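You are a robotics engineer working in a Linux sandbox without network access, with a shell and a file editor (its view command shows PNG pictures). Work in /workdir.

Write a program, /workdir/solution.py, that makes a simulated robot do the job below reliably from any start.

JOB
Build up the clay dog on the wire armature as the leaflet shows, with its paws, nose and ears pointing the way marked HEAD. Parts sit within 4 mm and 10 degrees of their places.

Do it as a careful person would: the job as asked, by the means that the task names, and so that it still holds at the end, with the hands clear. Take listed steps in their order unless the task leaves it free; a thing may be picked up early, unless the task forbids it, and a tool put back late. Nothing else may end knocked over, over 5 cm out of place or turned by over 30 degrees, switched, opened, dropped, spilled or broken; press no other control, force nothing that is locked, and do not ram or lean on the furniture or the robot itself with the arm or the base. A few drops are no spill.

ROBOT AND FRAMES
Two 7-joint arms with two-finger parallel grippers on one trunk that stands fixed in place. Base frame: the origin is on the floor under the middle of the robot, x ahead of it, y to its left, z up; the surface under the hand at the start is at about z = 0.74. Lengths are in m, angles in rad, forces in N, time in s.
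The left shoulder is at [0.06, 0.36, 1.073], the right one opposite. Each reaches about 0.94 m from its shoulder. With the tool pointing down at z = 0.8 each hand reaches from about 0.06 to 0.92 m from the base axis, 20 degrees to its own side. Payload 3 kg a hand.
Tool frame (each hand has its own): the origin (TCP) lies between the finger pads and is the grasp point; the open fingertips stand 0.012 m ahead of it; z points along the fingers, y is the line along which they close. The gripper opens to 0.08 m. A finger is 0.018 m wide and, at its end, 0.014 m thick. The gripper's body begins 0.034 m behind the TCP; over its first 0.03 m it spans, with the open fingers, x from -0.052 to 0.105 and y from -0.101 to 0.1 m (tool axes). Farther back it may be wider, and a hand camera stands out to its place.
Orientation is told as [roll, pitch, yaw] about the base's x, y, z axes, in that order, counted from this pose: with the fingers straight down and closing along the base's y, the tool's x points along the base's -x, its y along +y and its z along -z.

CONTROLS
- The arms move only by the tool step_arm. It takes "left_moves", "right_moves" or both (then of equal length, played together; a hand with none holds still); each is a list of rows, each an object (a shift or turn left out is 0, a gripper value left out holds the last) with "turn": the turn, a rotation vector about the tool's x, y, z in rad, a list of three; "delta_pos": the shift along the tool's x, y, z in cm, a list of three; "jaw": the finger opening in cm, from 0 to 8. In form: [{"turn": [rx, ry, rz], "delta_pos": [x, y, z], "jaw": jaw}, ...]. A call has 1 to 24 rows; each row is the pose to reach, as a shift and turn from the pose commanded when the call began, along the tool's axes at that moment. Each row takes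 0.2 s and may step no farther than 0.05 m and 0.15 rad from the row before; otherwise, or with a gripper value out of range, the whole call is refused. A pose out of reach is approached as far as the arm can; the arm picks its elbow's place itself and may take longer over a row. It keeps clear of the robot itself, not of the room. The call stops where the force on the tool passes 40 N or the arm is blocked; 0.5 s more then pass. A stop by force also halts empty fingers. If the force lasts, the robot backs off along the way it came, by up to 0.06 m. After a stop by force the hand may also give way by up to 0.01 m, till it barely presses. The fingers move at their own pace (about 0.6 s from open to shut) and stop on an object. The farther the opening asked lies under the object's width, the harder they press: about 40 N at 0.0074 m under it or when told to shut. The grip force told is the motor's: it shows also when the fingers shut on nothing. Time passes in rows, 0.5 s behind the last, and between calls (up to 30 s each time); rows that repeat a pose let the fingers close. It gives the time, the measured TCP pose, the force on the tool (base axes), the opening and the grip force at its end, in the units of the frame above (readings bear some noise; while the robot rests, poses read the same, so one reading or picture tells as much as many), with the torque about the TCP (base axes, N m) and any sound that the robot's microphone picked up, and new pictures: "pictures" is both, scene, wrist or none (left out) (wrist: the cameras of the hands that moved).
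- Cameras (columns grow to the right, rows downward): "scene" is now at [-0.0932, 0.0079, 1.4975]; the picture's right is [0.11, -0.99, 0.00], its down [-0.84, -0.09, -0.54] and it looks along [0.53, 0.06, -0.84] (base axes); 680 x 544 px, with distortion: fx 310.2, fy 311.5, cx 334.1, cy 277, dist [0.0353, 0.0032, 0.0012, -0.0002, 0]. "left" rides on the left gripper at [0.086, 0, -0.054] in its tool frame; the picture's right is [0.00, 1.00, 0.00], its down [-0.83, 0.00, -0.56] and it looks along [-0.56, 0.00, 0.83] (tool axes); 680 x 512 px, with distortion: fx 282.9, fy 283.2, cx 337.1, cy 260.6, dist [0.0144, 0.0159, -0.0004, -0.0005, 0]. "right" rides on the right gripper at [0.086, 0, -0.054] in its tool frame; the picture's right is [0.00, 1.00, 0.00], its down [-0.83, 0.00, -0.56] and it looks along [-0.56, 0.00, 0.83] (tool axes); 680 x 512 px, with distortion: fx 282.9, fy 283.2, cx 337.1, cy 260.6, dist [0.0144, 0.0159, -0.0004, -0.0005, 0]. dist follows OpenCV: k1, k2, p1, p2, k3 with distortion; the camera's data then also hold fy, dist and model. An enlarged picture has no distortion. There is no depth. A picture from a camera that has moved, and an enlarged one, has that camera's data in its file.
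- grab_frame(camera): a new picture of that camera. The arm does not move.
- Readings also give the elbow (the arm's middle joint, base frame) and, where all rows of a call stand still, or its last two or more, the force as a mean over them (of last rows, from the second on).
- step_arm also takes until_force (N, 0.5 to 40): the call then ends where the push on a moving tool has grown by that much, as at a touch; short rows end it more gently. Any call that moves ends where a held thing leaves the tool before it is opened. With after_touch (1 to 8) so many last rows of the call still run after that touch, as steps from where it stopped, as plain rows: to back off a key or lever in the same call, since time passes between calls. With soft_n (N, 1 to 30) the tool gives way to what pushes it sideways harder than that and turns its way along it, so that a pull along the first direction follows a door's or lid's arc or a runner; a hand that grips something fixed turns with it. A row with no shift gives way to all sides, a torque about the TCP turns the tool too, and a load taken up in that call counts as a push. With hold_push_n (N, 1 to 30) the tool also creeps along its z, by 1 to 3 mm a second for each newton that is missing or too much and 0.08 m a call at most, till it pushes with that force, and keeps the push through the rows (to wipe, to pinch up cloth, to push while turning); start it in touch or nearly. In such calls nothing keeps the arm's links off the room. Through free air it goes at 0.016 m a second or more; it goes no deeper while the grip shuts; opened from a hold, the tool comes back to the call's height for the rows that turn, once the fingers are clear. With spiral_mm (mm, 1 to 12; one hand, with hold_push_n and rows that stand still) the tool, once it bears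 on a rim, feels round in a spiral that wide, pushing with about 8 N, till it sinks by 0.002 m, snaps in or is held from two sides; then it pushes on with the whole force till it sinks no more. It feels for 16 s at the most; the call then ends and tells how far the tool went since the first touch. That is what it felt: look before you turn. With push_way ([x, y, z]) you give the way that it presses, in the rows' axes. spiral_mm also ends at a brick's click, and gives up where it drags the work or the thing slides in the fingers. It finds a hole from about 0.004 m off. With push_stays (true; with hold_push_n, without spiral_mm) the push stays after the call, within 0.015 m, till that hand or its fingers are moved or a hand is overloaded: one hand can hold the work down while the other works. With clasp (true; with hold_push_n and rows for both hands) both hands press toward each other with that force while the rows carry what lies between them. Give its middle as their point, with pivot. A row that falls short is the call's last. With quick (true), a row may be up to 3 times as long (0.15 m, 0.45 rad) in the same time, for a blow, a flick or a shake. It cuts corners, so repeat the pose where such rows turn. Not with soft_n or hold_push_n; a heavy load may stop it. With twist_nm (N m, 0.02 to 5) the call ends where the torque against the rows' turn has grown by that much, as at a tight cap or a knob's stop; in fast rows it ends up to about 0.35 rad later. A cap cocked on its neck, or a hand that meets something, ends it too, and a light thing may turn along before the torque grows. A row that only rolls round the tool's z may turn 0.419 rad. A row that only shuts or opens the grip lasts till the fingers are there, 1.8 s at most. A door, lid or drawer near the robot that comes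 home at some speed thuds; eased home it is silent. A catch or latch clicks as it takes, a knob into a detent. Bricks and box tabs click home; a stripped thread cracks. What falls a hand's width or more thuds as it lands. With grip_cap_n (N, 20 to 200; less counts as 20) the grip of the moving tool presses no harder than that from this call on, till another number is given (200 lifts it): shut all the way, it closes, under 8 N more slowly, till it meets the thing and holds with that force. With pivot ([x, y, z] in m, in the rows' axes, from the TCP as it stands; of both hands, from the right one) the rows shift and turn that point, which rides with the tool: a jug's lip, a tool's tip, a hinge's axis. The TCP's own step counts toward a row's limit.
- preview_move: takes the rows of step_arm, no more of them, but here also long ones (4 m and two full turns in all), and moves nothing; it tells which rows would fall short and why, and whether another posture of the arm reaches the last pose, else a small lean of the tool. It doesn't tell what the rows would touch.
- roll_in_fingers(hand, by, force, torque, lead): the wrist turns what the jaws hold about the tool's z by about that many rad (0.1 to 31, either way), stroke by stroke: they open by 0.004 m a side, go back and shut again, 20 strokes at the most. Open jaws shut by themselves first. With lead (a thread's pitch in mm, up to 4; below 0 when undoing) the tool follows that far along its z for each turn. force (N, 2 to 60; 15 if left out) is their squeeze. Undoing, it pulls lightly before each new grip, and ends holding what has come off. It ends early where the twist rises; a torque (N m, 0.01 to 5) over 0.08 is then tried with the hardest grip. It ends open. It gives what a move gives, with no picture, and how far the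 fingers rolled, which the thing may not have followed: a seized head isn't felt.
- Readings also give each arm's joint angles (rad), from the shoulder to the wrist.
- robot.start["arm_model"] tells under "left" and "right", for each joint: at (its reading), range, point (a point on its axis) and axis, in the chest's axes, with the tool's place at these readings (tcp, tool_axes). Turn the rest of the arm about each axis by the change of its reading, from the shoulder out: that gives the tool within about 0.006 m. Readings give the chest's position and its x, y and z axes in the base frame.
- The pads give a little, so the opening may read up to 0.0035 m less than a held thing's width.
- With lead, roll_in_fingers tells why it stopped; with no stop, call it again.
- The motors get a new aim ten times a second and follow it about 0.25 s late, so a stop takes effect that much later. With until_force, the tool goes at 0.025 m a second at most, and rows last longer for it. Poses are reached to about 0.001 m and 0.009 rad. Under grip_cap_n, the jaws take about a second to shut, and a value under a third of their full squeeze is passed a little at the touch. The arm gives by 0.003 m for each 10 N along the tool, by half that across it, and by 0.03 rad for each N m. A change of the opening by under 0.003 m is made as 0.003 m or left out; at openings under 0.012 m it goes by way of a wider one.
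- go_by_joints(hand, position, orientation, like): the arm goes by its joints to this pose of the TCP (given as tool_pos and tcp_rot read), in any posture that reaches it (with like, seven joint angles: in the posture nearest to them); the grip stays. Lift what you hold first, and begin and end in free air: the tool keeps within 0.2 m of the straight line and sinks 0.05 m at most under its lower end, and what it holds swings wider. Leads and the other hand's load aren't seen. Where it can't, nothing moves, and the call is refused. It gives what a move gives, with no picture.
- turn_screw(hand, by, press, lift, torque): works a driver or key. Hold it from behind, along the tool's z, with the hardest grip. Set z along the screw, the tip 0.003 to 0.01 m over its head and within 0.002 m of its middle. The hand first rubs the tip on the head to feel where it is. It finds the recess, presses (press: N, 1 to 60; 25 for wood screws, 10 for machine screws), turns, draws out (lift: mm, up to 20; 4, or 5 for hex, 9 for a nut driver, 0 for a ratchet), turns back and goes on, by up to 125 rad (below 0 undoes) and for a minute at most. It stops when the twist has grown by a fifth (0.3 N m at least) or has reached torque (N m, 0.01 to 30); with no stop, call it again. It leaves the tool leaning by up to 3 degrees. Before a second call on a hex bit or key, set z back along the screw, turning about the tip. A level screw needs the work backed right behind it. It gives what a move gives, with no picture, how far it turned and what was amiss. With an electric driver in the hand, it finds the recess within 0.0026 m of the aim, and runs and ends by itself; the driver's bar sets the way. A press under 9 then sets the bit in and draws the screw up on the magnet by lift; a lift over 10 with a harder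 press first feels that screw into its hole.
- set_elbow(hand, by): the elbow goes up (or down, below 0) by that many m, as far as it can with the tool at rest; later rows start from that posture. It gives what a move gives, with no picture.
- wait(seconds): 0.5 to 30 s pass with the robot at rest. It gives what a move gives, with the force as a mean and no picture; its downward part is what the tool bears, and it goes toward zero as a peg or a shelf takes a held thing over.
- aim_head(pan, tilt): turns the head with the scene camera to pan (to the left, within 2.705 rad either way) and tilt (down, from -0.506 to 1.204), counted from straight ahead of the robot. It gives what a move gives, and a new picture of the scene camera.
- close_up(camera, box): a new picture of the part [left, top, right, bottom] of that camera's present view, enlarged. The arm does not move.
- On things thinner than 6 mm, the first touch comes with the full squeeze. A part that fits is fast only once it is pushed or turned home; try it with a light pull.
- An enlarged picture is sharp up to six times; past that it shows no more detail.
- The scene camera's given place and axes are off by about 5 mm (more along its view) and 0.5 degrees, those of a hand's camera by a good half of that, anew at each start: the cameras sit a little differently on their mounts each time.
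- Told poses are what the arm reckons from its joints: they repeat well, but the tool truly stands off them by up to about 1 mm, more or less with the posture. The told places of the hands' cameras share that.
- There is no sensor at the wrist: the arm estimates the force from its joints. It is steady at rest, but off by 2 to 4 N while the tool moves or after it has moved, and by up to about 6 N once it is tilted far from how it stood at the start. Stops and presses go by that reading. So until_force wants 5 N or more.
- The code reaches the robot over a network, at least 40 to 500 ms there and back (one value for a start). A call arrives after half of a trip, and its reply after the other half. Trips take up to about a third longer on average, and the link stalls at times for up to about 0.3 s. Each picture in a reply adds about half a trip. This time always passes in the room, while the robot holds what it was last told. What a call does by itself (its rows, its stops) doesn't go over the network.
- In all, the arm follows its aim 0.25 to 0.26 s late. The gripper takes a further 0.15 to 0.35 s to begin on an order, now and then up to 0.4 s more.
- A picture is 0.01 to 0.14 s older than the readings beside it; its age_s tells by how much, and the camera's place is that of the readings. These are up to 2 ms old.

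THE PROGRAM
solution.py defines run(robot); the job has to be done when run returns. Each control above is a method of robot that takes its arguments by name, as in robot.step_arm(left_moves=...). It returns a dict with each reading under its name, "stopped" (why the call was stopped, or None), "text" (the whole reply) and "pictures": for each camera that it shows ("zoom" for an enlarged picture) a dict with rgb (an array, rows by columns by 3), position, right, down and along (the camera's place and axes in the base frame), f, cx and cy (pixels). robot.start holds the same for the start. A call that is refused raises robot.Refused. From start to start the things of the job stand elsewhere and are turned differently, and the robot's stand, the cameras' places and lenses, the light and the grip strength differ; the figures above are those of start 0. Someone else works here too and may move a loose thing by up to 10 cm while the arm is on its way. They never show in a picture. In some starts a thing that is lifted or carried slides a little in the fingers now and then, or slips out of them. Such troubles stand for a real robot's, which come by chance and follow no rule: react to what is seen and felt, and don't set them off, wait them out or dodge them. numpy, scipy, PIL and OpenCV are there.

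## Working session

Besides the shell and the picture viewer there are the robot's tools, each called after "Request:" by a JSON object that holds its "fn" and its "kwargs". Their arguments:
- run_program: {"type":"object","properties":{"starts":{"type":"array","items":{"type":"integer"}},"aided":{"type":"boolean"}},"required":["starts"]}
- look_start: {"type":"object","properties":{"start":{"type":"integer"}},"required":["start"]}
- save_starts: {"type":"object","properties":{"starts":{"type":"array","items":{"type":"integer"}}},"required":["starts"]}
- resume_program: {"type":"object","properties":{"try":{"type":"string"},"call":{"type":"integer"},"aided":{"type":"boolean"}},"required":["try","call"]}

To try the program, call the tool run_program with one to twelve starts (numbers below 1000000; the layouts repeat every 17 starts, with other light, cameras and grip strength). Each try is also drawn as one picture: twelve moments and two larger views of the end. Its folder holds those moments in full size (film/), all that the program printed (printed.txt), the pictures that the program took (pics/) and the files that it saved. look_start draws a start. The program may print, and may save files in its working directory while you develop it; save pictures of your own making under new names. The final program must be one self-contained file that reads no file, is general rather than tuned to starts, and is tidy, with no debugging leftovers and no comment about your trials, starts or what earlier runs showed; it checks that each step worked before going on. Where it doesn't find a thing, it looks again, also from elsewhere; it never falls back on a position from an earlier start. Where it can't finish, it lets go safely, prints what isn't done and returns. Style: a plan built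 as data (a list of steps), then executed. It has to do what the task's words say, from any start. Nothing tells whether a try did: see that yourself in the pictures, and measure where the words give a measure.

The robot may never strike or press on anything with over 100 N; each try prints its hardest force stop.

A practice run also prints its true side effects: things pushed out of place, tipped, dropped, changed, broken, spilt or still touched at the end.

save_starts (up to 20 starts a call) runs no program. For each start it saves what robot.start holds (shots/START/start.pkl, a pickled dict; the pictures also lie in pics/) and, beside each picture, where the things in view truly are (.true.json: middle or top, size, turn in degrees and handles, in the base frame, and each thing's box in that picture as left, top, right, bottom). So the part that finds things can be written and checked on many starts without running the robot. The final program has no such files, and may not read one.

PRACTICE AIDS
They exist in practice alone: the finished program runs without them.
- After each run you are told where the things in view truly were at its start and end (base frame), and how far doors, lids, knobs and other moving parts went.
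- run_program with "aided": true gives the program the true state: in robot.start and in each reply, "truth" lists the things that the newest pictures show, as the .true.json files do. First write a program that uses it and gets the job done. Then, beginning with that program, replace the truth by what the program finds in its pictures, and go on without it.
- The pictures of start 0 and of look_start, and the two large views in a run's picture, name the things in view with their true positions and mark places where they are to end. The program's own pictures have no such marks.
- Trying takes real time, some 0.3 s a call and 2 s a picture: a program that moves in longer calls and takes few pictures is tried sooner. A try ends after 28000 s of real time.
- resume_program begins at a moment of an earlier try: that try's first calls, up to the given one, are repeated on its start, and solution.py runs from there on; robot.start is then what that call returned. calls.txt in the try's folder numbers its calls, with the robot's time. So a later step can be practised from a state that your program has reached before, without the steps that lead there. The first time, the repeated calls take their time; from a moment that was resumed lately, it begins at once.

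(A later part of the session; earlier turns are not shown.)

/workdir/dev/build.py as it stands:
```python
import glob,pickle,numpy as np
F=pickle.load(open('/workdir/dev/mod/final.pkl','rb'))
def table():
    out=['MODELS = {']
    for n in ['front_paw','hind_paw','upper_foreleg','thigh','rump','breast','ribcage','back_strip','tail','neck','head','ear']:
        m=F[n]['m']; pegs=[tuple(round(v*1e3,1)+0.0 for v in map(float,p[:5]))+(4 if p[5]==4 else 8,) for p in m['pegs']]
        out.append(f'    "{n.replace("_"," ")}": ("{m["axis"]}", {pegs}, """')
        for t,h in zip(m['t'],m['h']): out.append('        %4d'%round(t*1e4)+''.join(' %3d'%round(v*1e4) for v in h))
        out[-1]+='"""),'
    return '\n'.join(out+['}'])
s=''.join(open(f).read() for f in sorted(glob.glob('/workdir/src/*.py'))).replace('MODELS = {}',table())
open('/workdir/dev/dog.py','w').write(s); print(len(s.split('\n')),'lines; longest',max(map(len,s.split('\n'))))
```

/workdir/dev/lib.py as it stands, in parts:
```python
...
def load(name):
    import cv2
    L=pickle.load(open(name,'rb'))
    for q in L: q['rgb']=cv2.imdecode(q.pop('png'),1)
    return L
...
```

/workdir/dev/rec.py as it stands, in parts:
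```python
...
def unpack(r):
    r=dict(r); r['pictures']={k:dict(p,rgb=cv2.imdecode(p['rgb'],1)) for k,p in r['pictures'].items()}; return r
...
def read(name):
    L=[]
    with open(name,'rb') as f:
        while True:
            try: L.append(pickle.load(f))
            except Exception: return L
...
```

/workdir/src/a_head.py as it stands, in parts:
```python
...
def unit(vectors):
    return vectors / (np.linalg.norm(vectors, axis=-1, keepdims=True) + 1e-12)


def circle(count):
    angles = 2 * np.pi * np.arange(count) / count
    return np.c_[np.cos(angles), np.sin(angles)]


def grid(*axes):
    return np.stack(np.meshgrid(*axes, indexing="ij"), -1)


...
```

```bash
cd /workdir && cat dev/shape.py dev/phys.py
```

```text
from vis import *
import scipy.sparse as sp
def loft(t,h,axis='z'):
    n,K=h.shape; a=2*np.pi*np.arange(K+1)/K; h2=np.roll(h,-1,1); s=np.sin(a[1])
    u=(h*np.sin(a[1:])-h2*np.sin(a[:-1]))/s; v=(h2*np.cos(a[:-1])-h*np.cos(a[1:]))/s
    V=np.stack([u,v,np.broadcast_to(t[:,None],u.shape)],-1)
    N=np.stack([np.broadcast_to(np.cos(a[:-1]),(n-1,K)),np.broadcast_to(np.sin(a[:-1]),(n-1,K)),-np.diff(h,axis=0)/np.diff(t)[:,None]],-1)
    N=np.concatenate([np.tile([0,0,-1.],(1,K,1)),unit(N),np.tile([0,0,1.],(1,K,1))])
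    if axis=='x': V=V[...,[2,0,1]]; N=N[...,[2,0,1]]
    return V,N
def peg(x,y,z0,z1,r,K):
    a=2*np.pi*np.arange(K)/K
    return loft(np.array([z0,z1]),np.tile(r+x*np.cos(a)+y*np.sin(a),(2,1)))
class Mesh:
    def __init__(s,lofts):
        E=[];NA=[];NB=[];s.bands=[];o=0
        for V,N in lofts:
            n,K=V.shape[:2]; I=o+np.arange(n*K).reshape(n,K); o+=n*K
            E+=[np.stack([I[:-1],I[1:]],-1).reshape(-1,2),np.stack([np.roll(I,1,1),I],-1).reshape(-1,2)]
            NA+=[N[1:-1].reshape(-1,3),N[:-1].reshape(-1,3)]; NB+=[np.roll(N[1:-1],-1,1).reshape(-1,3),N[1:].reshape(-1,3)]
            s.bands+=[I[i:i+2].ravel() for i in range(n-1)]
        s.V=np.vstack([V.reshape(-1,3) for V,N in lofts]); s.E=np.vstack(E); s.NA=np.vstack(NA); s.NB=np.vstack(NB)
    def draw(s,img,uv,val=1):
        q=np.round(uv*16).astype(np.int32)
        for b in s.bands: cv2.fillConvexPoly(img,cv2.convexHull(q[b]),val,shift=4)
        return img
    def outline(s,p,M,spacing=0.0012):
        """points of the outline: edge index, share along the edge, place, picture place, outward normal, depth"""
        c=app(inv(M),p.C[:3,3]); d=c-s.V[s.E[:,0]]; a=(d*s.NA).sum(1); b=(d*s.NB).sum(1); e=np.flatnonzero(a*b<0)
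        uv,z=p.proj(app(M,s.V)); A,B=uv[s.E[e,0]],uv[s.E[e,1]]; px=p.f/z.mean(); L=np.linalg.norm(B-A,axis=1)/px
        cum=np.r_[0,np.cumsum(L)]; x=np.arange(spacing/2,cum[-1],spacing); k=np.searchsorted(cum,x)-1; f=(x-cum[k])/L[k]; e=e[k]
        P=app(M,s.V[s.E[e,0]]*(1-f[:,None])+s.V[s.E[e,1]]*f[:,None]); q,zz=p.proj(P); t=unit(B-A)[k]; n=np.c_[t[:,1],-t[:,0]]
        N=(np.abs(b[e])[:,None]*s.NA[e]+np.abs(a[e])[:,None]*s.NB[e])@M[:3,:3].T
        n*=np.sign(((p.proj(P+1e-4*unit(N))[0]-q)*n).sum(1))[:,None]
        sc=1/(px*0.0002); lo=uv.min(0)-6/sc; img=np.zeros(((uv.max(0)-lo)*sc+7).astype(int)[::-1],np.uint8); s.draw(img,(uv-lo)*sc)
        i=np.round((q-lo)*sc+2*n).astype(int); ok=img[i[:,1],i[:,0]]==0
        return e[ok],f[ok],P[ok],q[ok],n[ok],zz[ok]
def hidden(P,c,G,B,margin=0.001):
    """which of the points P the boxes B (in frame G) hide from c"""
    Gi=inv(G); P=app(Gi,P); d=app(Gi,c)-P+1e-12
    t0=(B[:,None,0]-margin-P)/d; t1=(B[:,None,1]+margin-P)/d
    lo=np.minimum(t0,t1).max(2); hi=np.maximum(t0,t1).min(2)
    return ((lo<hi)&(hi>0)&(lo<1)).any(0)
def edges(p,uv,n,z,reach,thr=3):
    px=p.f/z.mean(); m=int(np.ceil(reach*px)); t=np.arange(-m-4,m+5,1.0)
    S=uv[:,None]+t[:,None]*n[:,None]; tn=np.c_[n[:,1],-n[:,0]][:,None]
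    prof=(p.sample(p.F,S)*2+p.sample(p.F,S+1.5*tn)+p.sample(p.F,S-1.5*tn))/4
    g=-gaussian_filter1d(prof,1.0,order=1,axis=1)[:,4:-4]
    g=g*((prof[:,:-8]>2)&(prof[:,8:]<0.3*prof[:,:-8]))
    d,v=peak(g,t[4:-4]); ok=(v>thr)&p.inside(uv+d[:,None]*n,5)
    return d,ok
from scan import *
from shape import *
from fitmodel import Model
FIN=pickle.load(open('/workdir/dev/mod/final.pkl','rb'))
MOD={k.replace('_',' '):Model(**v['m']) for k,v in FIN.items()}; MESH={k:m.mesh() for k,m in MOD.items()}
ORG={k.replace('_',' '):v['origin'] for k,v in FIN.items()}
def true_pose(t): n=t['name'][5:]; return truth_frame(t)@T(None,ORG[n])
def fit_pose(mesh,pics,rel,sig=(.2,.2,.2,.005,.005,.005),sched=(.006,.006,.004,.003,.002,.001,.001),shared=0.001,single=0.0002):
    n=9+3*len(pics); x=np.zeros(n); base=[p.C for p in pics]; pr=np.r_[sig,[shared]*3,[single]*(3*len(pics))]**-2.
    for reach in sched:
        R=rel@E(x[:6]); H=np.diag(pr); g=pr*x; rs=[]; tot=0
        for k,p in enumerate(pics):
            p.C=T(None,x[6:9]+x[9+3*k:12+3*k])@base[k]; M=p.H@R
            e,f,P,uv,nn,z=mesh.outline(p,M); vis=np.ones(len(P),bool) if p.boxes is None else ~hidden(P,p.C[:3,3],p.H,p.boxes,0.0015)
            d,ok=edges(p,uv,nn,z,reach); ok&=vis; tot+=vis.sum()
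            N=p.plane(uv+d[:,None]*nn,nn)[ok]@p.C[:3,:3].T; P=P[ok]; r=((P-p.C[:3,3])*N).sum(1); Nl=N@M[:3,:3]
            J=np.zeros((len(r),n)); J[:,:3]=np.cross(app(inv(M),P),Nl); J[:,3:6]=Nl; J[:,6:9]=-N; J[:,9+3*k:12+3*k]=-N
            w=1/(1+(r/(reach/3))**2)/0.0005**2; H+=(J.T*w)@J; g+=J.T@(w*r); rs.append(r)
        x-=np.linalg.solve(H,g)
    r=np.concatenate(rs)
    return rel@E(x[:6]),dict(med=np.median(abs(r)) if len(r) else 9,cover=(abs(r)<.0005).sum()/max(tot,1),x=x)
def six(M): return np.r_[np.degrees(logR(M[:3,:3])),M[:3,3]*1e3].round(1).tolist()
def shot(b,cam,X,half,tag='',holder=None):
    q=b.zoom(cam,X,half,tag); p=Pic(q,b.k[cam]); p.C=p.told@E(b.mounts[cam]); p.H=np.eye(4); p.boxes=None
    if holder: p.H=b.pose(holder); p.boxes=hand_boxes(b.r[holder+'_grip_width'])
    return p
def inhand(b,h,nm,rel):
    o='left' if h=='right' else 'right'; sg=1 if h=='left' else -1; S=np.array([0.43,0,1.16]); V=MESH[nm].V; cen=app(rel,(V.min(0)+V.max(0))/2)
    q=b.kin[h].solve(down(S,0))[0][0]; P=[]
    for q7 in (-2.9,-0.8,1.3):
        q[6]=q7; b.go(h,b.kin[h].fk(q)[0][0],like=q.tolist())
        if not P: goto(b,o,view(S-[0,0,cen[2]],0.235,D(90*sg),D(-4)))
        b.upd(b.rb.wait(seconds=0.5)); P.append(shot(b,o,app(b.pose(h),cen),np.ptp(V,axis=0).max()*.65,'hand '+nm,h))
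    r2,o2=fit_pose(MESH[nm],P,rel); print('  inhand',six(inv(rel)@r2),'%.2f'%o2['cover'])
    return r2
GRIP={'front paw':(0,.050,.04),'hind paw':(-.002,.052,.04),'upper foreleg':(-.001,.048,.05),'thigh':(.003,.049,.06),'breast':(0,.042,.075),'rump':(0,.036,.075),'ribcage':(-.004,.042,.072),
'back strip':(0,.0135,.05),'neck':(.005,.036,.055),'tail':(-.002,.030,.04),'head':(0,.018,.06),'ear':(0,.018,.04)}
SEAT=[('front paw',55,14.5,0,139),('front paw',55,-14.5,0,139),('hind paw',-68,14.5,0,139),('hind paw',-68,-14.5,0,139),('upper foreleg',55,14.5,51.8,139),('upper foreleg',55,-14.5,51.8,139),
('thigh',-68,14.5,53.8,139),('thigh',-68,-14.5,53.8,139),('rump',-68,0,103.5,139),('breast',55,0,99.7,139),('ribcage',2,0,94,124),('back strip',-13.8,0,151.5,159.3),('tail',-79.6,0,151,164.5),('neck',63,0,151.3,171),('head',74,0,195.2,211),('ear',70.7,10.5,224.5,233)]
def run_test(robot,steps):
    b=Bot(robot); b.kin={k:Kin(robot.start,k) for k in ('left','right')}
    park={'left':down([0.3,0.6,1.12],0),'right':down([0.3,-0.6,1.12],0)}
    for h in park: goto(b,h,park[h])
    calib(b,park); A=b.M if b.M[1,0]>0 else b.M@T(Rz(np.pi)); A[2,3]=.7684
    used=[]
    for i in steps:
        nm,x,y,z,tip=SEAT[i]; seat=A@T(None,np.array([x,y,z])/1e3); gx,gz,op=GRIP[nm]; tip=(tip-z)/1e3
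        for attempt in range(3):
            b.grab('scene'); tr=b.truth; tr=tr+[u for u in robot.start['truth'] if u['name']=='clay '+nm and sum(v['name']==u['name'] for v in tr)<sum(v['name']==u['name'] for v in robot.start['truth']) and all(np.linalg.norm(np.array(v['centre'])-u['centre'])>.01 for v in tr) and u['centre'] not in used]; best=(999,)
            for t in tr:
                if t['name']!='clay '+nm or t['tilt']>1 or (abs(app(inv(A),np.array(t['centre'])))[:2]<[.125,.055]).all(): continue
                others=np.vstack([truth_cloud(u) for u in tr if u is not t]); F=true_pose(t)
                for h in b.kin:
                    for fl in ((np.pi/2,-np.pi/2) if i<8 else (0,np.pi)):
                        g=down([gx,0,gz],fl); G=F@g; c=b.kin[h].solve([G,T(None,[0,0,.2])@G,seat@g,T(None,[0,0,.15])@seat@g])[1].max()
                        cl=clearance(G,op,others); s=c+(100 if cl<0.003 else 0)-min(cl,.02)*100
                        if s<best[0]: best=(s,t,h,G,inv(g))
            if best[0]>90: print(nm,'no pick',best[0]); break
            s,t,h,G,rel=best; used.append(t['centre']); o='left' if h=='right' else 'right'
            goto(b,h,T(None,[0,0,.22])@G); b.move(h,T(None,[0,0,.05])@G,jaw=op); b.move(h,G,step=0.015,hold=1,until_force=10)
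            b.jaw(h,0,grip_cap_n=25); b.upd(robot.wait(seconds=0.7))
            r=b.move(h,T(None,[0,0,.02])@G,T(None,[0,0,.25])@G,step=0.025)
            if r[h+'_grip_width']<0.003 or r['stopped']:
                print(nm,'lost'); b.jaw(h,0.08); b.move(h,T(None,[0,0,.25])@G); goto(b,h,park[h]); continue
            print(i,nm,h,'w',r[h+'_grip_width']); rel=inhand(b,h,nm,rel)
            at=lambda dz:T(None,[0,0,dz])@seat@inv(rel)
            sg=1 if h=='left' else -1; X=app(seat,np.array([0,0,(tip+.03)/2+.01]))
            if goto(b,o,view(X,0.27,D(70*sg),D(12))) is None: goto(b,o,view(X,0.27,D(95*sg),D(12)))
            goto(b,h,at(max(tip+.04,1.08-at(0)[2,3]))); b.move(h,at(tip+.004),hold=2); f0=np.array(b.r[h+'_wrist_force']); b.zoom(o,X,.085,'hover')
            end=max(-.002,tip-(gz+.031)) if 'paw' in nm or nm in('upper foreleg','thigh') else -.002; line=''
            for dz in np.linspace(tip-.004,end,4):
                r=b.move(h,at(dz),step=0.005,until_force=12,hold=2); line+=' %.1f:%s'%((b.pose(h)[2,3]-at(0)[2,3])*1e3,np.round(r[h+'_wrist_force']-f0).astype(int).tolist())
                if r['stopped']: break
            print('  in',line,'grip',r[h+'_grip_width']); b.zoom(o,X,.085,'in')
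            r=b.jaw(h,r[h+'_grip_width']+.008); txt=r['text']; r=b.upd(robot.wait(seconds=1)); txt+=r['text']
            b.zoom(o,X,.085,'open')
            b.move(h,T(None,[0,0,.15])@b.pose(h)); goto(b,h,park[h]); b.zoom(o,X,.085,'gone'); goto(b,o,park[o]); b.grab('scene')
            u=min([u for u in b.truth if u['name']==t['name']]+[t],key=lambda u:np.linalg.norm(true_pose(u)[:3,3]-seat[:3,3])); print('  end',six(inv(seat)@true_pose(u))[2:],u['tilt'])
            break
    b.save('exp.pkl')
```

```bash
cd /workdir && cat dev/vis.py; sed -n 1,60p dev/fitmodel.py; python3 - <<'E'
import pickle,numpy as np
F=pickle.load(open('dev/mod/final.pkl','rb'))
np.set_printoptions(precision=1,suppress=True,linewidth=200)
for n,v in F.items():
    m=v['m']; print(n,m['axis'],len(m['t']),np.array(m['t'])[[0,-1]]*1e3,'pegs',[np.array(p[:5])*1e3 for p in m['pegs']],'holes',np.array(v['holes'])*1e3, 'origin',np.array(v['origin'])*1e3)
E
```

```text
from lib import *
import cv2
np.set_printoptions(precision=2,suppress=True,linewidth=200)
def E(x): return T(rv(x[:3]),x[3:])
def app(M,P): return P@M[:3,:3].T+M[:3,3]
def unit(v): return v/(np.linalg.norm(v,axis=-1,keepdims=True)+1e-12)
class Pic:
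    def __init__(s,q,k=1.6):
        s.q=q; s.cam=q['cam']; s.told=camT(q); s.C=s.told; s.f=q['f']; s.c=np.array([q['cx'],q['cy']])
        rgb=q['rgb']
        if 'dist' in q:
            K=np.array([[q['f'],0,q['cx']],[0,q['fy'],q['cy']],[0,0,1]]); K2=K.copy(); K2[1,1]=q['f']
            rgb=cv2.undistort(rgb,K,np.array(q['dist'],float),None,K2)
        s.c=s.c-0.5
        s.rgb=rgb; f=cv2.GaussianBlur(rgb.astype(np.float32),(0,0),0.8)
        s.F=f[...,0]-k*f[...,2]; s.G=f.max(2); s.h,s.w=s.F.shape
    def proj(s,P):
        X=(P-s.C[:3,3])@s.C[:3,:3]
        return s.c+s.f*X[...,:2]/X[...,2:],X[...,2]
    def inside(s,uv,m=3): return (uv[...,0]>m)&(uv[...,0]<s.w-1-m)&(uv[...,1]>m)&(uv[...,1]<s.h-1-m)
    def sample(s,img,uv):
        uv=uv.astype(np.float32)
        return cv2.remap(img,uv[...,0],uv[...,1],cv2.INTER_LINEAR,borderMode=cv2.BORDER_REPLICATE)
    def plane(s,uv,n):
        """normal, in the camera's axes, of the plane of sight through the picture line (uv, n)"""
        return unit(np.c_[n,-(n*(uv-s.c)).sum(1)/s.f])
def peak(score,t):
    i=np.clip(score.argmax(1),1,len(t)-2); k=np.arange(len(i)); a,b,c=score[k,i-1],score[k,i],score[k,i+1]
    d=np.clip(0.5*(a-c)/np.minimum(a-2*b+c,-1e-6),-1,1)
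    return t[i]+d*(t[1]-t[0]),b*((b>=a)&(b>=c))
from scipy.ndimage import gaussian_filter1d,uniform_filter1d
def line_points(p,A,B,n):
    P=A+(B-A)*np.linspace(0,1,n)[:,None]
    uv,z=p.proj(P); d=unit(p.proj(P+1e-3*(B-A))[0]-uv)
    return P,uv,np.c_[d[:,1],-d[:,0]],z
DIM=dict(xf=0.055,xh=-0.068,y=0.0145,bx0=-0.125,bx1=0.125,by=0.055,h=0.139)
def wires(D): return np.array([[D['xf'],D['y'],0],[D['xf'],-D['y'],0],[D['xh'],D['y'],0],[D['xh'],-D['y'],0]])
def corners(D): return np.array([[D['bx1'],D['by'],0],[D['bx0'],D['by'],0],[D['bx0'],-D['by'],0],[D['bx1'],-D['by'],0]])
def armature_edges(p,M,reach,D=DIM,use_wires=True):
    out=[]; K=app(M,corners(D)); t=np.arange(-reach-0.003,reach+0.0031,0.0002)
    for i in range(4):
        A,B=K[i],K[(i+1)%4]
        if np.cross(B-A,p.C[:3,3]-A)[2]<0: continue
        P,uv,n,z=line_points(p,A+0.03*(B-A),B-0.03*(B-A),30)
        n*=np.sign((n*(uv-p.proj(M[:3,3])[0])).sum(1))[:,None]
        step=n*(p.f/z)[:,None]; S=uv[:,None]+t[:,None]*step[:,None]
        g=-gaussian_filter1d(p.sample(p.F,S),2,order=1,axis=1)[:,15:-15]
        d,v=peak(g,t[15:-15]); ok=(v>2)&p.inside(S[:,0])&p.inside(S[:,-1])
        if ok.any(): out.append((P[ok],p.plane(uv+d[:,None]*step,n)[ok],np.full(ok.sum(),0.5),np.full(ok.sum(),4+i)))
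    if use_wires:
        W=app(M,np.vstack([wires(D),[[0.002,0,0]]])); up=M[:3,2]; c=p.C[:3,3]
        for i in range(4):
            P,uv,n,z=line_points(p,W[i]+0.005*up,W[i]+(D['h']-0.004)*up,40)
            step=n*(p.f/z)[:,None]; S=uv[:,None]+t[:,None]*step[:,None]
            g=p.sample(p.G,S); b=uniform_filter1d(gaussian_filter1d(g,2,axis=1),5,axis=1)
            lo=np.minimum(b[:,:-30],b[:,30:]); sc=uniform_filter1d((lo-b[:,15:-15])/(lo+10),9,axis=1)
            d,v=peak(sc,t[15:-15]); ok=(v>0.35)&p.inside(S[:,0])&p.inside(S[:,-1])
            i0=np.round((d-t[0])/0.0002).astype(int); idx=i0[:,None]+np.arange(-15,16); w=np.take_along_axis(g,idx.clip(0,len(t)-1),1)
            lvl=np.minimum(w[:,0],w[:,-1])[:,None]; lo_=w.min(1)[:,None]; dark=np.clip((lvl*0.8+0.2*lo_-w)/(0.6*(lvl-lo_)+1e-3),0,1)
            d=(dark*t[idx.clip(0,len(t)-1)]).sum(1)/(dark.sum(1)+1e-9)
            for j in range(5):
                if j!=i:
                    N=unit(np.cross(W[j]-c,up)); ok&=np.abs((P-c)@N)>(0.006 if j<4 else 0.018)
            if ok.any(): out.append((P[ok],p.plane(uv+d[:,None]*step,n)[ok],np.ones(ok.sum()),np.full(ok.sum(),i)))
    if not out: return np.zeros((0,3)),np.zeros((0,3)),np.zeros(0),np.zeros(0,int)
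    return [np.concatenate(x) for x in zip(*out)]
def fit_armature(pics,M,mounts,D=DIM,free_dims=False,sig_view=0.0004,sched=((0.010,0),(0.006,0),(0.004,1),(0.002,1),(0.002,1)),sig_m=(0.005,0.003)):
    cams=sorted(mounts); nd=6 if free_dims else 0; n=4+6*len(cams)+3*len(pics)+nd; D=dict(D)
    off=np.zeros((len(pics),3)); mounts={k:v.copy() for k,v in mounts.items()}
    def place():
        for p,o in zip(pics,off): p.C=T(None,o)@p.told@E(mounts[p.cam])
    for reach,uw in sched:
        place(); meas=[armature_edges(p,M,reach,D,uw) for p in pics]; loc=[app(inv(M),m[0]) for m in meas]
        for it in range(4):
            place(); Js=[];rs=[];ws=[]
            for k,(p,(P,Nc,w,tag)) in enumerate(zip(pics,meas)):
                X=app(M,loc[k]); N=Nc@p.C[:3,:3].T; Xc=(X-p.C[:3,3])@p.C[:3,:3]; J=np.zeros((len(X),n))
                J[:,:3]=N; J[:,3]=np.cross(X-M[:3,3],N)[:,2]; c=4+6*cams.index(p.cam)
                J[:,c:c+3]=-np.cross(Xc,Nc); J[:,c+3:c+6]=-Nc; c=4+6*len(cams)+3*k; J[:,c:c+3]=-N
                if nd and uw:
                    Nl=N@M[:3,:3]; sy=np.sign(loc[k][:,1])
                    J[:,-6]=Nl[:,0]*np.where(tag<2,1,-1)*(tag<4); J[:,-5]=Nl[:,1]*sy*(tag<2); J[:,-4]=Nl[:,1]*sy*((tag==2)|(tag==3))
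                    J[:,-3]=Nl[:,0]*(tag==5); J[:,-2]=Nl[:,0]*(tag==7); J[:,-1]=Nl[:,1]*sy*((tag==4)|(tag==6))
                Js.append(J); rs.append((Xc*Nc).sum(1)); ws.append(w)
            J,r,w=np.vstack(Js),np.concatenate(rs),np.concatenate(ws)
            sc=max(reach/(2+3*it),0.0002); w=w/(1+(r/sc)**2)/0.0004**2
            pr=np.r_[np.zeros(4),np.tile(np.repeat(sig_m,3),len(cams))**-2.,np.full(off.size,sig_view**-2),np.ones(nd)]
            cur=np.r_[np.zeros(4),np.concatenate([mounts[c] for c in cams]),off.ravel(),np.zeros(nd)]
            H=(J.T*w)@J+np.diag(pr+1); x=-np.linalg.solve(H,J.T@(w*r)+pr*cur)
            M=T(Rz(x[3])@M[:3,:3],M[:3,3]+x[:3]); off+=x[4+6*len(cams):n-nd].reshape(-1,3)
            for i,c in enumerate(cams): mounts[c]+=x[4+6*i:10+6*i]
            if nd and uw:
                dd=x[-6:]; D['xf']+=dd[0];D['xh']-=dd[0];D['y']+=(dd[1]+dd[2])/2;D['bx0']+=dd[3];D['bx1']+=dd[4];D['by']+=dd[5]; break
    place()
    return M,mounts,dict(off=off,D=D,r=r,sd=np.sqrt(np.diag(np.linalg.inv(H))),n=len(r),meas=meas)
def find_board(p,z=0.759):
    xs,ys=np.arange(0.2,0.85,0.003),np.arange(-0.5,0.5,0.003)
    P=np.stack(np.meshgrid(xs,ys,indexing='ij')+(np.full((len(xs),len(ys)),z),),-1)
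    m=(p.sample(p.F,p.proj(P)[0])>3).astype(np.float32); best=(-9,)
    g=np.stack(np.meshgrid(*[np.arange(-55,56)*0.003]*2,indexing='ij'),-1)
    for a in np.radians(np.arange(0,180,3)):
        l=np.abs(g@Rz(a)[:2,:2]); d=np.maximum(l[...,0]-0.125,l[...,1]-0.06)
        k=(d<0)/(d<0).sum()-0.5*((d>0)&(d<0.015))/((d>0)&(d<0.015)).sum()
        s=cv2.filter2D(m,-1,k.astype(np.float32),borderType=cv2.BORDER_CONSTANT); i=np.unravel_index(s.argmax(),s.shape)
        if s[i]>best[0]: best=(s[i],T(Rz(a),P[i]+[0,0,0.009]))
    return best
def tint(q):
    p=Pic(q); g=np.stack(np.meshgrid(np.arange(.3,.75,.01),np.arange(-.55,.55,.01),[0.74]),-1).reshape(-1,3); uv=p.proj(g)[0]; uv=uv[p.inside(uv)]
    px=cv2.blur(p.rgb.astype(np.float32),(3,3))[uv[:,1].astype(int),uv[:,0].astype(int)]; gr=px[:,1]/(px[:,0]+px[:,2]+1); tab=np.median(px[gr>np.percentile(gr,70)],0)
    return float(tab[0]/tab[2])
import sys,glob,os; sys.path.insert(0,'/workdir/dev')
from shape import *
# name: axis, body height, pegs (x,y,z0,z1,r,K) in the bbox-centred frame
SPEC={'front_paw':('z',.052,[]),'hind_paw':('z',.054,[]),'upper_foreleg':('z',.048,[]),'thigh':('z',.050,[]),'tail':('z',.060,[]),'ear':('z',.030,[]),
 'breast':('z',.057,[]),'rump':('z',.054,[]),'ribcage':('z',.058,[]),'neck':('z',.046,[]),'head':('x',.029,[]),'back_strip':('x',.015,[])}
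BAD=['thigh-B-table-0086','ribcage-B-table-0086','head-B-table-0082','breast-B-table-0086','rump-B-table-0086','ribcage-B-table-01023']
def sessions(name):
    S=[]
    for f in sorted(glob.glob(f'/workdir/dev/ses/{name}-*.pkl')):
        nm=os.path.basename(f)[:-4]
        if nm in BAD: continue
        L=load(f); t=L[0]['tag']; groups={}
        for q in L:
            p=Pic(q,q['k']); p.base=p.told@E(q['mount']); p.C=p.base; p.off=np.zeros(3); del p.G
            if t['kind']=='hand': p.H=tool(q['reading'],t['hand']); p.boxes=hand_boxes(q['reading'][t['hand']+'_grip_width']); p.grp=q['tag']['el']
            else: p.H=np.eye(4); p.boxes=None; p.grp=p.cam
            groups.setdefault(p.grp,np.zeros(3)); q['pic']=p
        S.append(dict(name=nm,kind=t['kind'],pics=[q['pic'] for q in L],rel0=t['rel'] if t['kind']=='hand' else truth_frame(t['truth']),x=np.zeros(6),groups=groups,size=np.array(t['truth']['size'])))
    return S
class Model:
    def __init__(s,axis,t,h,pegs): s.axis=axis; s.t=np.array(t,float); s.h=np.array(h,float); s.pegs=[list(p) for p in pegs]
    def vec(s): return np.r_[s.h.ravel(),s.t[0],s.t[-1],[v for p in s.pegs for v in (p[0],p[1],p[3],p[4])]]
    def put(s,x):
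        n=s.h.size; t=x[n]+(s.t-s.t[0])*(x[n+1]-x[n])/(s.t[-1]-s.t[0])
        return Model(s.axis,t,x[:n].reshape(s.h.shape),[[*x[n+2+4*i:n+4+4*i],p[2],*x[n+4+4*i:n+6+4*i],p[5]] for i,p in enumerate(s.pegs)])
    def lofts(s): return [loft(s.t,s.h,s.axis)]+[peg(*p) for p in s.pegs]
    def mesh(s): return Mesh(s.lofts())
    def verts(s): return np.vstack([V.reshape(-1,3) for V,N in s.lofts()])
    def resample(s,t): return Model(s.axis,t,np.stack([np.interp(t,s.t,c) for c in s.h.T],1),s.pegs)
def place(S):
    for s in S:
        s['rel']=s['rel0']@E(s['x'])
        for p in s['pics']: p.C=T(None,p.off+s['groups'][p.grp])@p.base; p.M=p.H@s['rel']
def measure(mesh,p,reach):
    e,f,P,uv,n,z=mesh.outline(p,p.M); d,ok=edges(p,uv,n,z,reach)
    if p.boxes is not None:
        q=uv+d[:,None]*n; X=app(p.C,np.c_[(q-p.c)/p.f,np.ones(len(q))]*z[:,None])
        ok&=~hidden(X,p.C[:3,3],p.H,p.boxes,0.001)&~hidden(P,p.C[:3,3],p.H,p.boxes,0.001)
    p.shown=(uv,uv+d[:,None]*n,ok)
    return e[ok],f[ok],P[ok],p.plane(uv+d[:,None]*n,n)[ok]@p.C[:3,:3].T
def step(m,S,reach,sc,smooth=1.0,shape=True,poses=True):
    place(S); mesh=m.mesh(); x0=m.vec(); V0=m.verts(); nP=len(x0)
    A=sp.csr_matrix(np.round(np.stack([(m.put(x0+1e-5*np.eye(1,nP,i)[0]).verts()-V0).ravel()/1e-5 for i in range(nP)],1),6))
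    rows=[];R=[];o=nP; pri=[];cur=[];idx=[]
    for s in S:
        s['o']=o; o+=6; hand=s['kind']=='hand'
        pri+=[.1,.1,.1,.003,.003,.003] if hand else [.002,.002,.012,.001,.001,.001]; cur+=list(s['x']); s['go']={}
        for g in s['groups']: s['go'][g]=o; o+=3; pri+=[.001 if hand else .0003]*3; cur+=list(s['groups'][g])
        for p in s['pics']: p.o=o; o+=3; pri+=[.0002 if hand else .0005]*3; cur+=list(p.off)
    for s in S:
        rs=[]
        for p in s['pics']:
            e,f,P,N=measure(mesh,p,reach); k=len(e)
            if not k: continue
            r=((P-p.C[:3,3])*N).sum(1); Nl=N@p.M[:3,:3]; Pl=app(inv(p.M),P); I=np.repeat(np.arange(k),6)
            W=sp.csr_matrix((np.c_[Nl*(1-f[:,None]),Nl*f[:,None]].ravel(),(I,(3*mesh.E[e][:,:,None]+np.arange(3)).ravel())),shape=(k,V0.size))
            cols=np.r_[s['o']+np.arange(6),s['go'][p.grp]+np.arange(3),p.o+np.arange(3)]-nP
            J2=sp.csr_matrix((np.c_[np.cross(Pl,Nl),Nl,-N,-N].ravel(),(np.repeat(np.arange(k),12),np.tile(cols,k))),shape=(k,o-nP))
            rows.append(sp.hstack([W@A,J2])); R.append(r); rs.append(r)
        s['r']=np.concatenate(rs) if rs else np.zeros(1)
front_paw z 13 [ 0.  51.2] pegs [] holes [[0. 0.]] origin [-4.2  0.1  0.5]
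hind_paw z 13 [ 0.  53.3] pegs [] holes [[0. 0.]] origin [-0.5  0.5  0.5]
upper_foreleg z 9 [ 0.  47.5] pegs [] holes [[0. 0.]] origin [ 1.5 -0.4  0.2]
thigh z 10 [ 0.  49.3] pegs [] holes [[0. 0.]] origin [-4.3 -0.3  0.5]
tail z 11 [ 0.  58.6] pegs [] holes [[0. 0.]] origin [ 3.6 -0.2  0.5]
ear z 9 [ 0. 29.] pegs [] holes [[0. 0.]] origin [-0.1 -0.7  0.4]
breast z 11 [ 0.  51.3] pegs [array([ 8. ,  0. , 49.1, 71.2,  2.8])] holes [[ -0.1  14.5]
 [  0.1 -14.5]] origin [-3.8 -1.1  0.9]
rump z 11 [ 0.  47.1] pegs [array([-11.6,   0. ,  45.4,  61. ,   1.3])] holes [[  0.   14.5]
 [ -0.  -14.5]] origin [-0.3 -0.3  0.6]
ribcage z 11 [ 0.  57.2] pegs [array([ 2.2,  0.4, 54.3, 65.1,  1.3]), array([-33.7,   0.8,  54.3,  65.3,   1.3])] holes [[0. 0.]] origin [6.9 0.2 0.7]
neck z 8 [ 0.  43.5] pegs [array([10.9,  0. , 41.3, 59.6,  2.8])] holes [[0. 0.]] origin [-4.9 -0.3  0.7]
head x 15 [-17.7  51.7] pegs [array([-3.2, 10.5, 26.1, 37.6,  1.3]), array([ -3.4, -10.5,  26.1,  37.6,   1.3])] holes [[0. 0.]] origin [-16.9  -0.3   0.9]
back_strip x 12 [-53.8  53.6] pegs [] holes [[ 17.8   0.1]
 [-17.8  -0.1]] origin [-0.  -0.4  0.4]
```

```bash
cd /workdir && cat > dev/v1.py <<'E'
import sys; sys.path.insert(0,'/workdir/dev')
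from dog import *
from rec import *
L=read('runs/013_start107/rec.pkl')
P=[unpack(r)['pictures']['zoom']['rgb'] for n,k,r in L if n=='close_up']
print([p.shape for p in P][:6],len(P))
T=[cv2.resize(p,(340,256),interpolation=cv2.INTER_AREA) for p in P[:24]]
cv2.imwrite('v/a.png',np.vstack([np.hstack(T[i:i+6]) for i in range(0,24,6)])[...,::-1])
cv2.imwrite('v/b.png',P[7][...,::-1])
from collections import Counter
print(Counter(n for n,k,r in L), [ (n,r) for n,k,r in L if isinstance(r,str)])
print([k['box'] for n,k,r in L if n=='close_up'][:8],[round(unpack(r)['pictures']['zoom']['f']) for n,k,r in L if n=='close_up'])
E
python3 dev/build.py; python3 dev/v1.py; ls v | head -50
```

```text
451 lines; longest 109
[(513, 680, 3), (513, 680, 3), (513, 680, 3), (513, 680, 3), (513, 680, 3), (513, 680, 3)] 32
Counter({'go_by_joints': 34, 'wait': 32, 'close_up': 32, 'step_arm': 2, 'start': 1}) []
[[207, 133, 466, 328], [135, 9, 539, 313], [134, 9, 538, 313], [207, 133, 466, 328], [207, 133, 466, 328], [207, 133, 466, 328], [207, 133, 466, 328], [208, 133, 467, 328]] [746, 482, 482, 746, 746, 746, 746, 746, 635, 480, 482, 747, 635, 747, 746, 746, 483, 746, 747, 746, 746, 746, 635, 482, 482, 746, 632, 746, 747, 746, 482, 746]
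a.png
b.png
fit_back_strip.png
fit_breast.png
fit_ear.png
fit_front_paw.png
fit_head.png
fit_hind_paw.png
fit_neck.png
fit_ribcage.png
fit_rump.png
fit_tail.png
fit_thigh.png
fit_upper_foreleg.png
sc0.png
sc1.png
```

View /workdir/v/a.png

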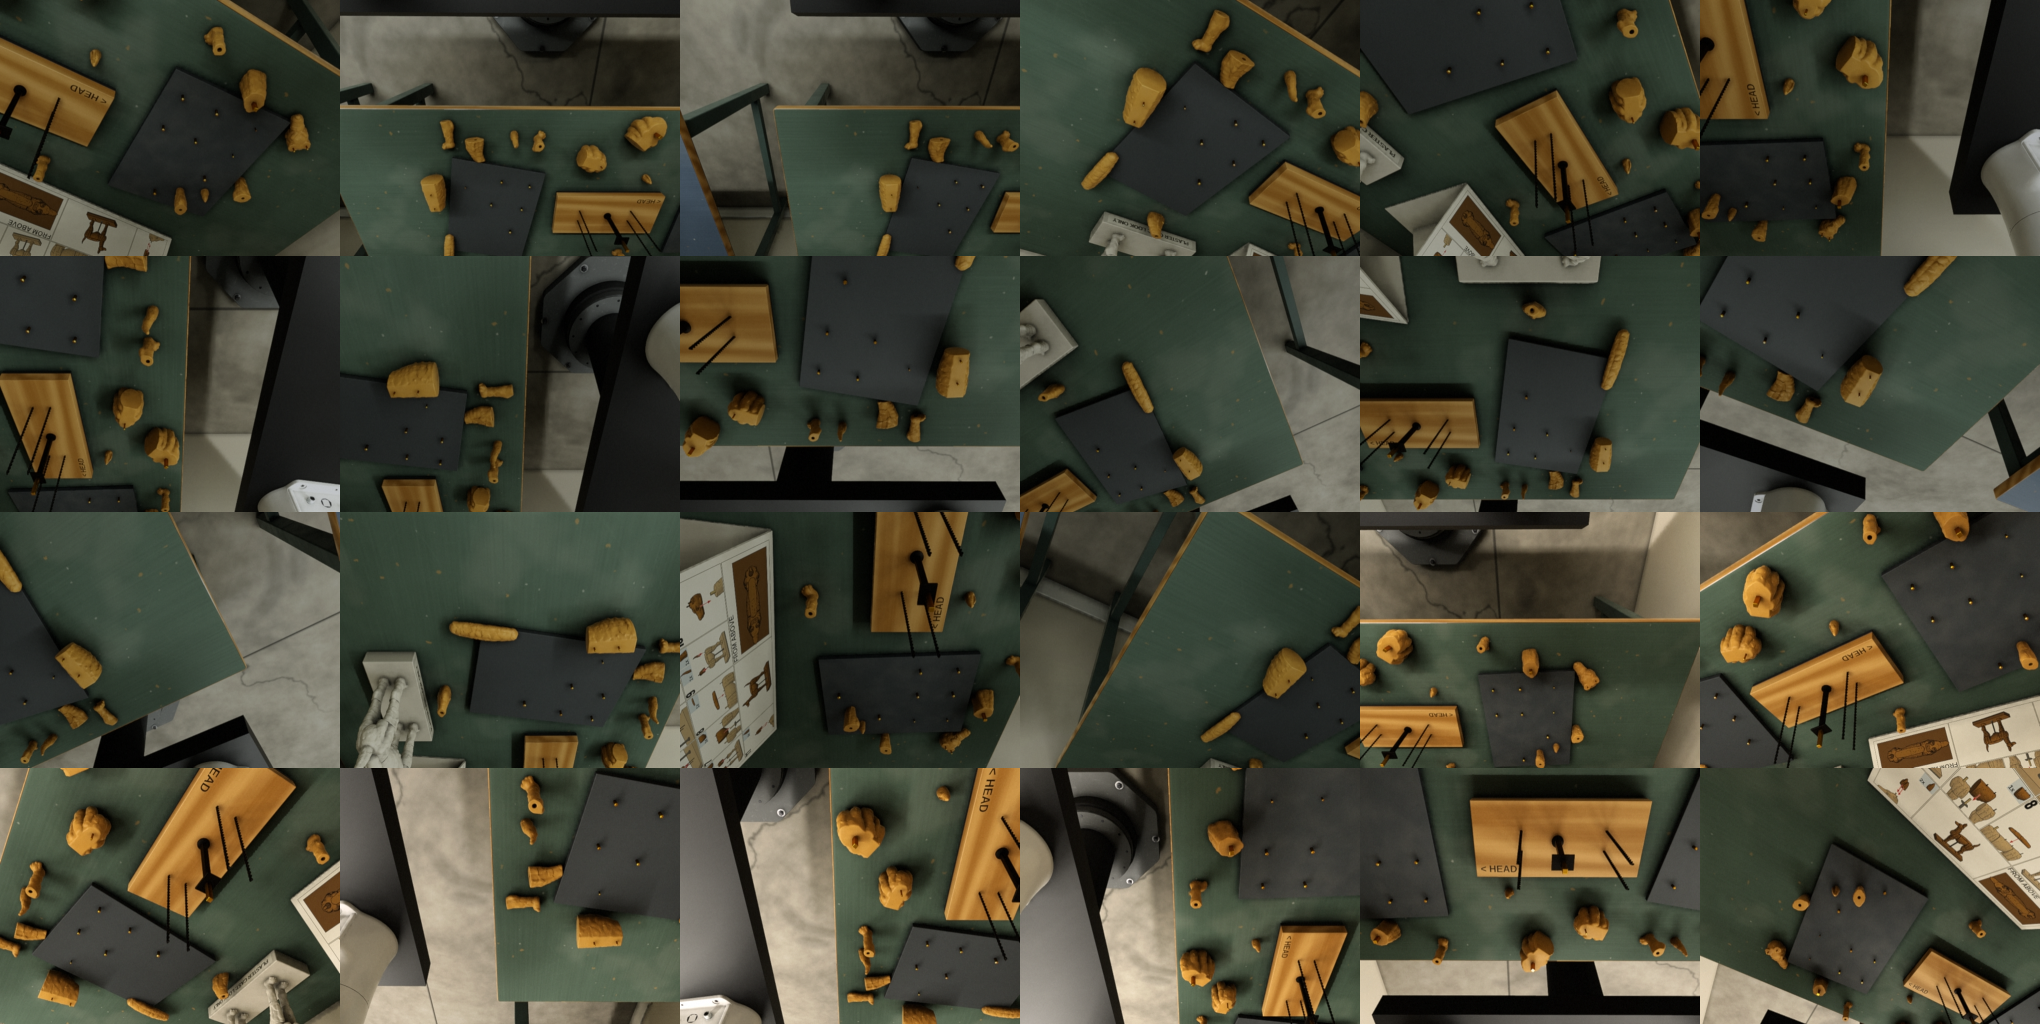

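View /workdir/v/b.png

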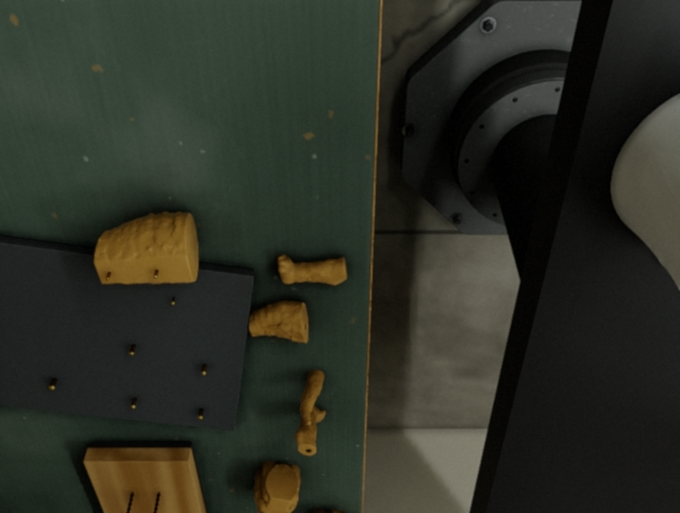

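```bash
cd /workdir && cat > src/c_shape.py <<'E'


# ------------------------------------------------------------------------------------------ shapes

# The parts, each a stack of convex slices along an axis and pegs (x, y, bottom, top, radius in mm,
# sides). A row holds a slice's level and how far it reaches in 24 directions, in 0.1 mm.
MODELS = {}


def loft(levels, reach, axis="z"):
    """The corners of each slice, and the normals of the faces below, between and above the slices."""
    count = reach.shape[1]
    ways = circle(count)
    lines = np.linalg.inv(np.stack([ways, np.roll(ways, -1, 0)], 1))
    flat = (lines @ np.stack([reach, np.roll(reach, -1, 1)], -1)[..., None])[..., 0]
    corners = np.dstack([flat, np.tile(levels[:, None], count)])
    slopes = -np.diff(reach, axis=0) / np.diff(levels)[:, None]
    walls = unit(np.dstack([np.tile(ways, (len(slopes), 1, 1)), slopes]))
    normals = np.concatenate([np.tile(-UP, (1, count, 1)), walls, np.tile(UP, (1, count, 1))])
    order = [2, 0, 1] if axis == "x" else [0, 1, 2]
    return corners[..., order], normals[..., order]


def thinned(points, spacing):
    """Indices of one point in each cube of that size."""
    return np.unique(np.floor(points / spacing).astype(int) @ [1 << 40, 1 << 20, 1], return_index=True)[1]


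class Shape:
    """The mesh of a part, with points on its skin, its centre of mass and the ways in which it rests."""

    def __init__(self, name):
        axis, pegs, table = MODELS[name]
        rows = np.array(table.split(), float).reshape(-1, 25) / 1e4
        lofts = [loft(rows[:, 0], rows[:, 1:], axis)]
        for x, y, bottom, top, radius, sides in pegs:
            reach = np.tile(radius + circle(sides) @ [x, y], (2, 1))
            lofts.append(loft(np.array([bottom, top]) / 1e3, reach / 1e3))
        self.name, self.bands = name, []
        self.vertices = np.vstack([corners.reshape(-1, 3) for corners, _ in lofts])
        edges, faces, skin, first = [], [], [], 0
        for corners, normals in lofts:
            index = first + np.arange(corners.size // 3).reshape(corners.shape[:2])
            first += index.size
            self.bands += [index[level:level + 2].ravel() for level in range(len(index) - 1)]
            edges += [np.dstack([index[:-1], index[1:]]), np.dstack([np.roll(index, 1, 1), index])]
            faces += [np.dstack([normals[1:-1], np.roll(normals[1:-1], -1, 1)]),
                      np.dstack([normals[:-1], normals[1:]])]
            rings = np.concatenate([corners[:1] * 0 + corners[0].mean(0), corners,
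                                    corners[-1:] * 0 + corners[-1].mean(0)])
            for around, along in grid(np.linspace(0, 1, 12), np.linspace(0, 1, 14)).reshape(-1, 2):
                ring = around * rings + (1 - around) * np.roll(rings, 1, 1)
                skin.append(np.dstack([along * ring[1:] + (1 - along) * ring[:-1], normals]).reshape(-1, 6))
        self.edges = np.vstack([pairs.reshape(-1, 2) for pairs in edges])
        self.faces = np.vstack([pairs.reshape(-1, 2, 3) for pairs in faces])
        skin = np.vstack(skin)
        self.skin, self.normals = np.hsplit(skin[thinned(skin, 0.0015) if skin.shape[1] == 3 else thinned(skin[:, :3], 0.0015)], 2)
        inner = grid(*map(np.arange, self.vertices.min(0), self.vertices.max(0), [0.0015] * 3)).reshape(-1, 3)
        inner = inner[self.depth(inner) > 0]
        self.centre, self.volume = inner.mean(0), len(inner) * 0.0015 ** 3
        self.radius = np.linalg.norm(self.vertices - self.centre, axis=1).max()
        self.hull = self.vertices[ConvexHull(self.vertices).vertices]
E
echo
```

```text
(no output)
```

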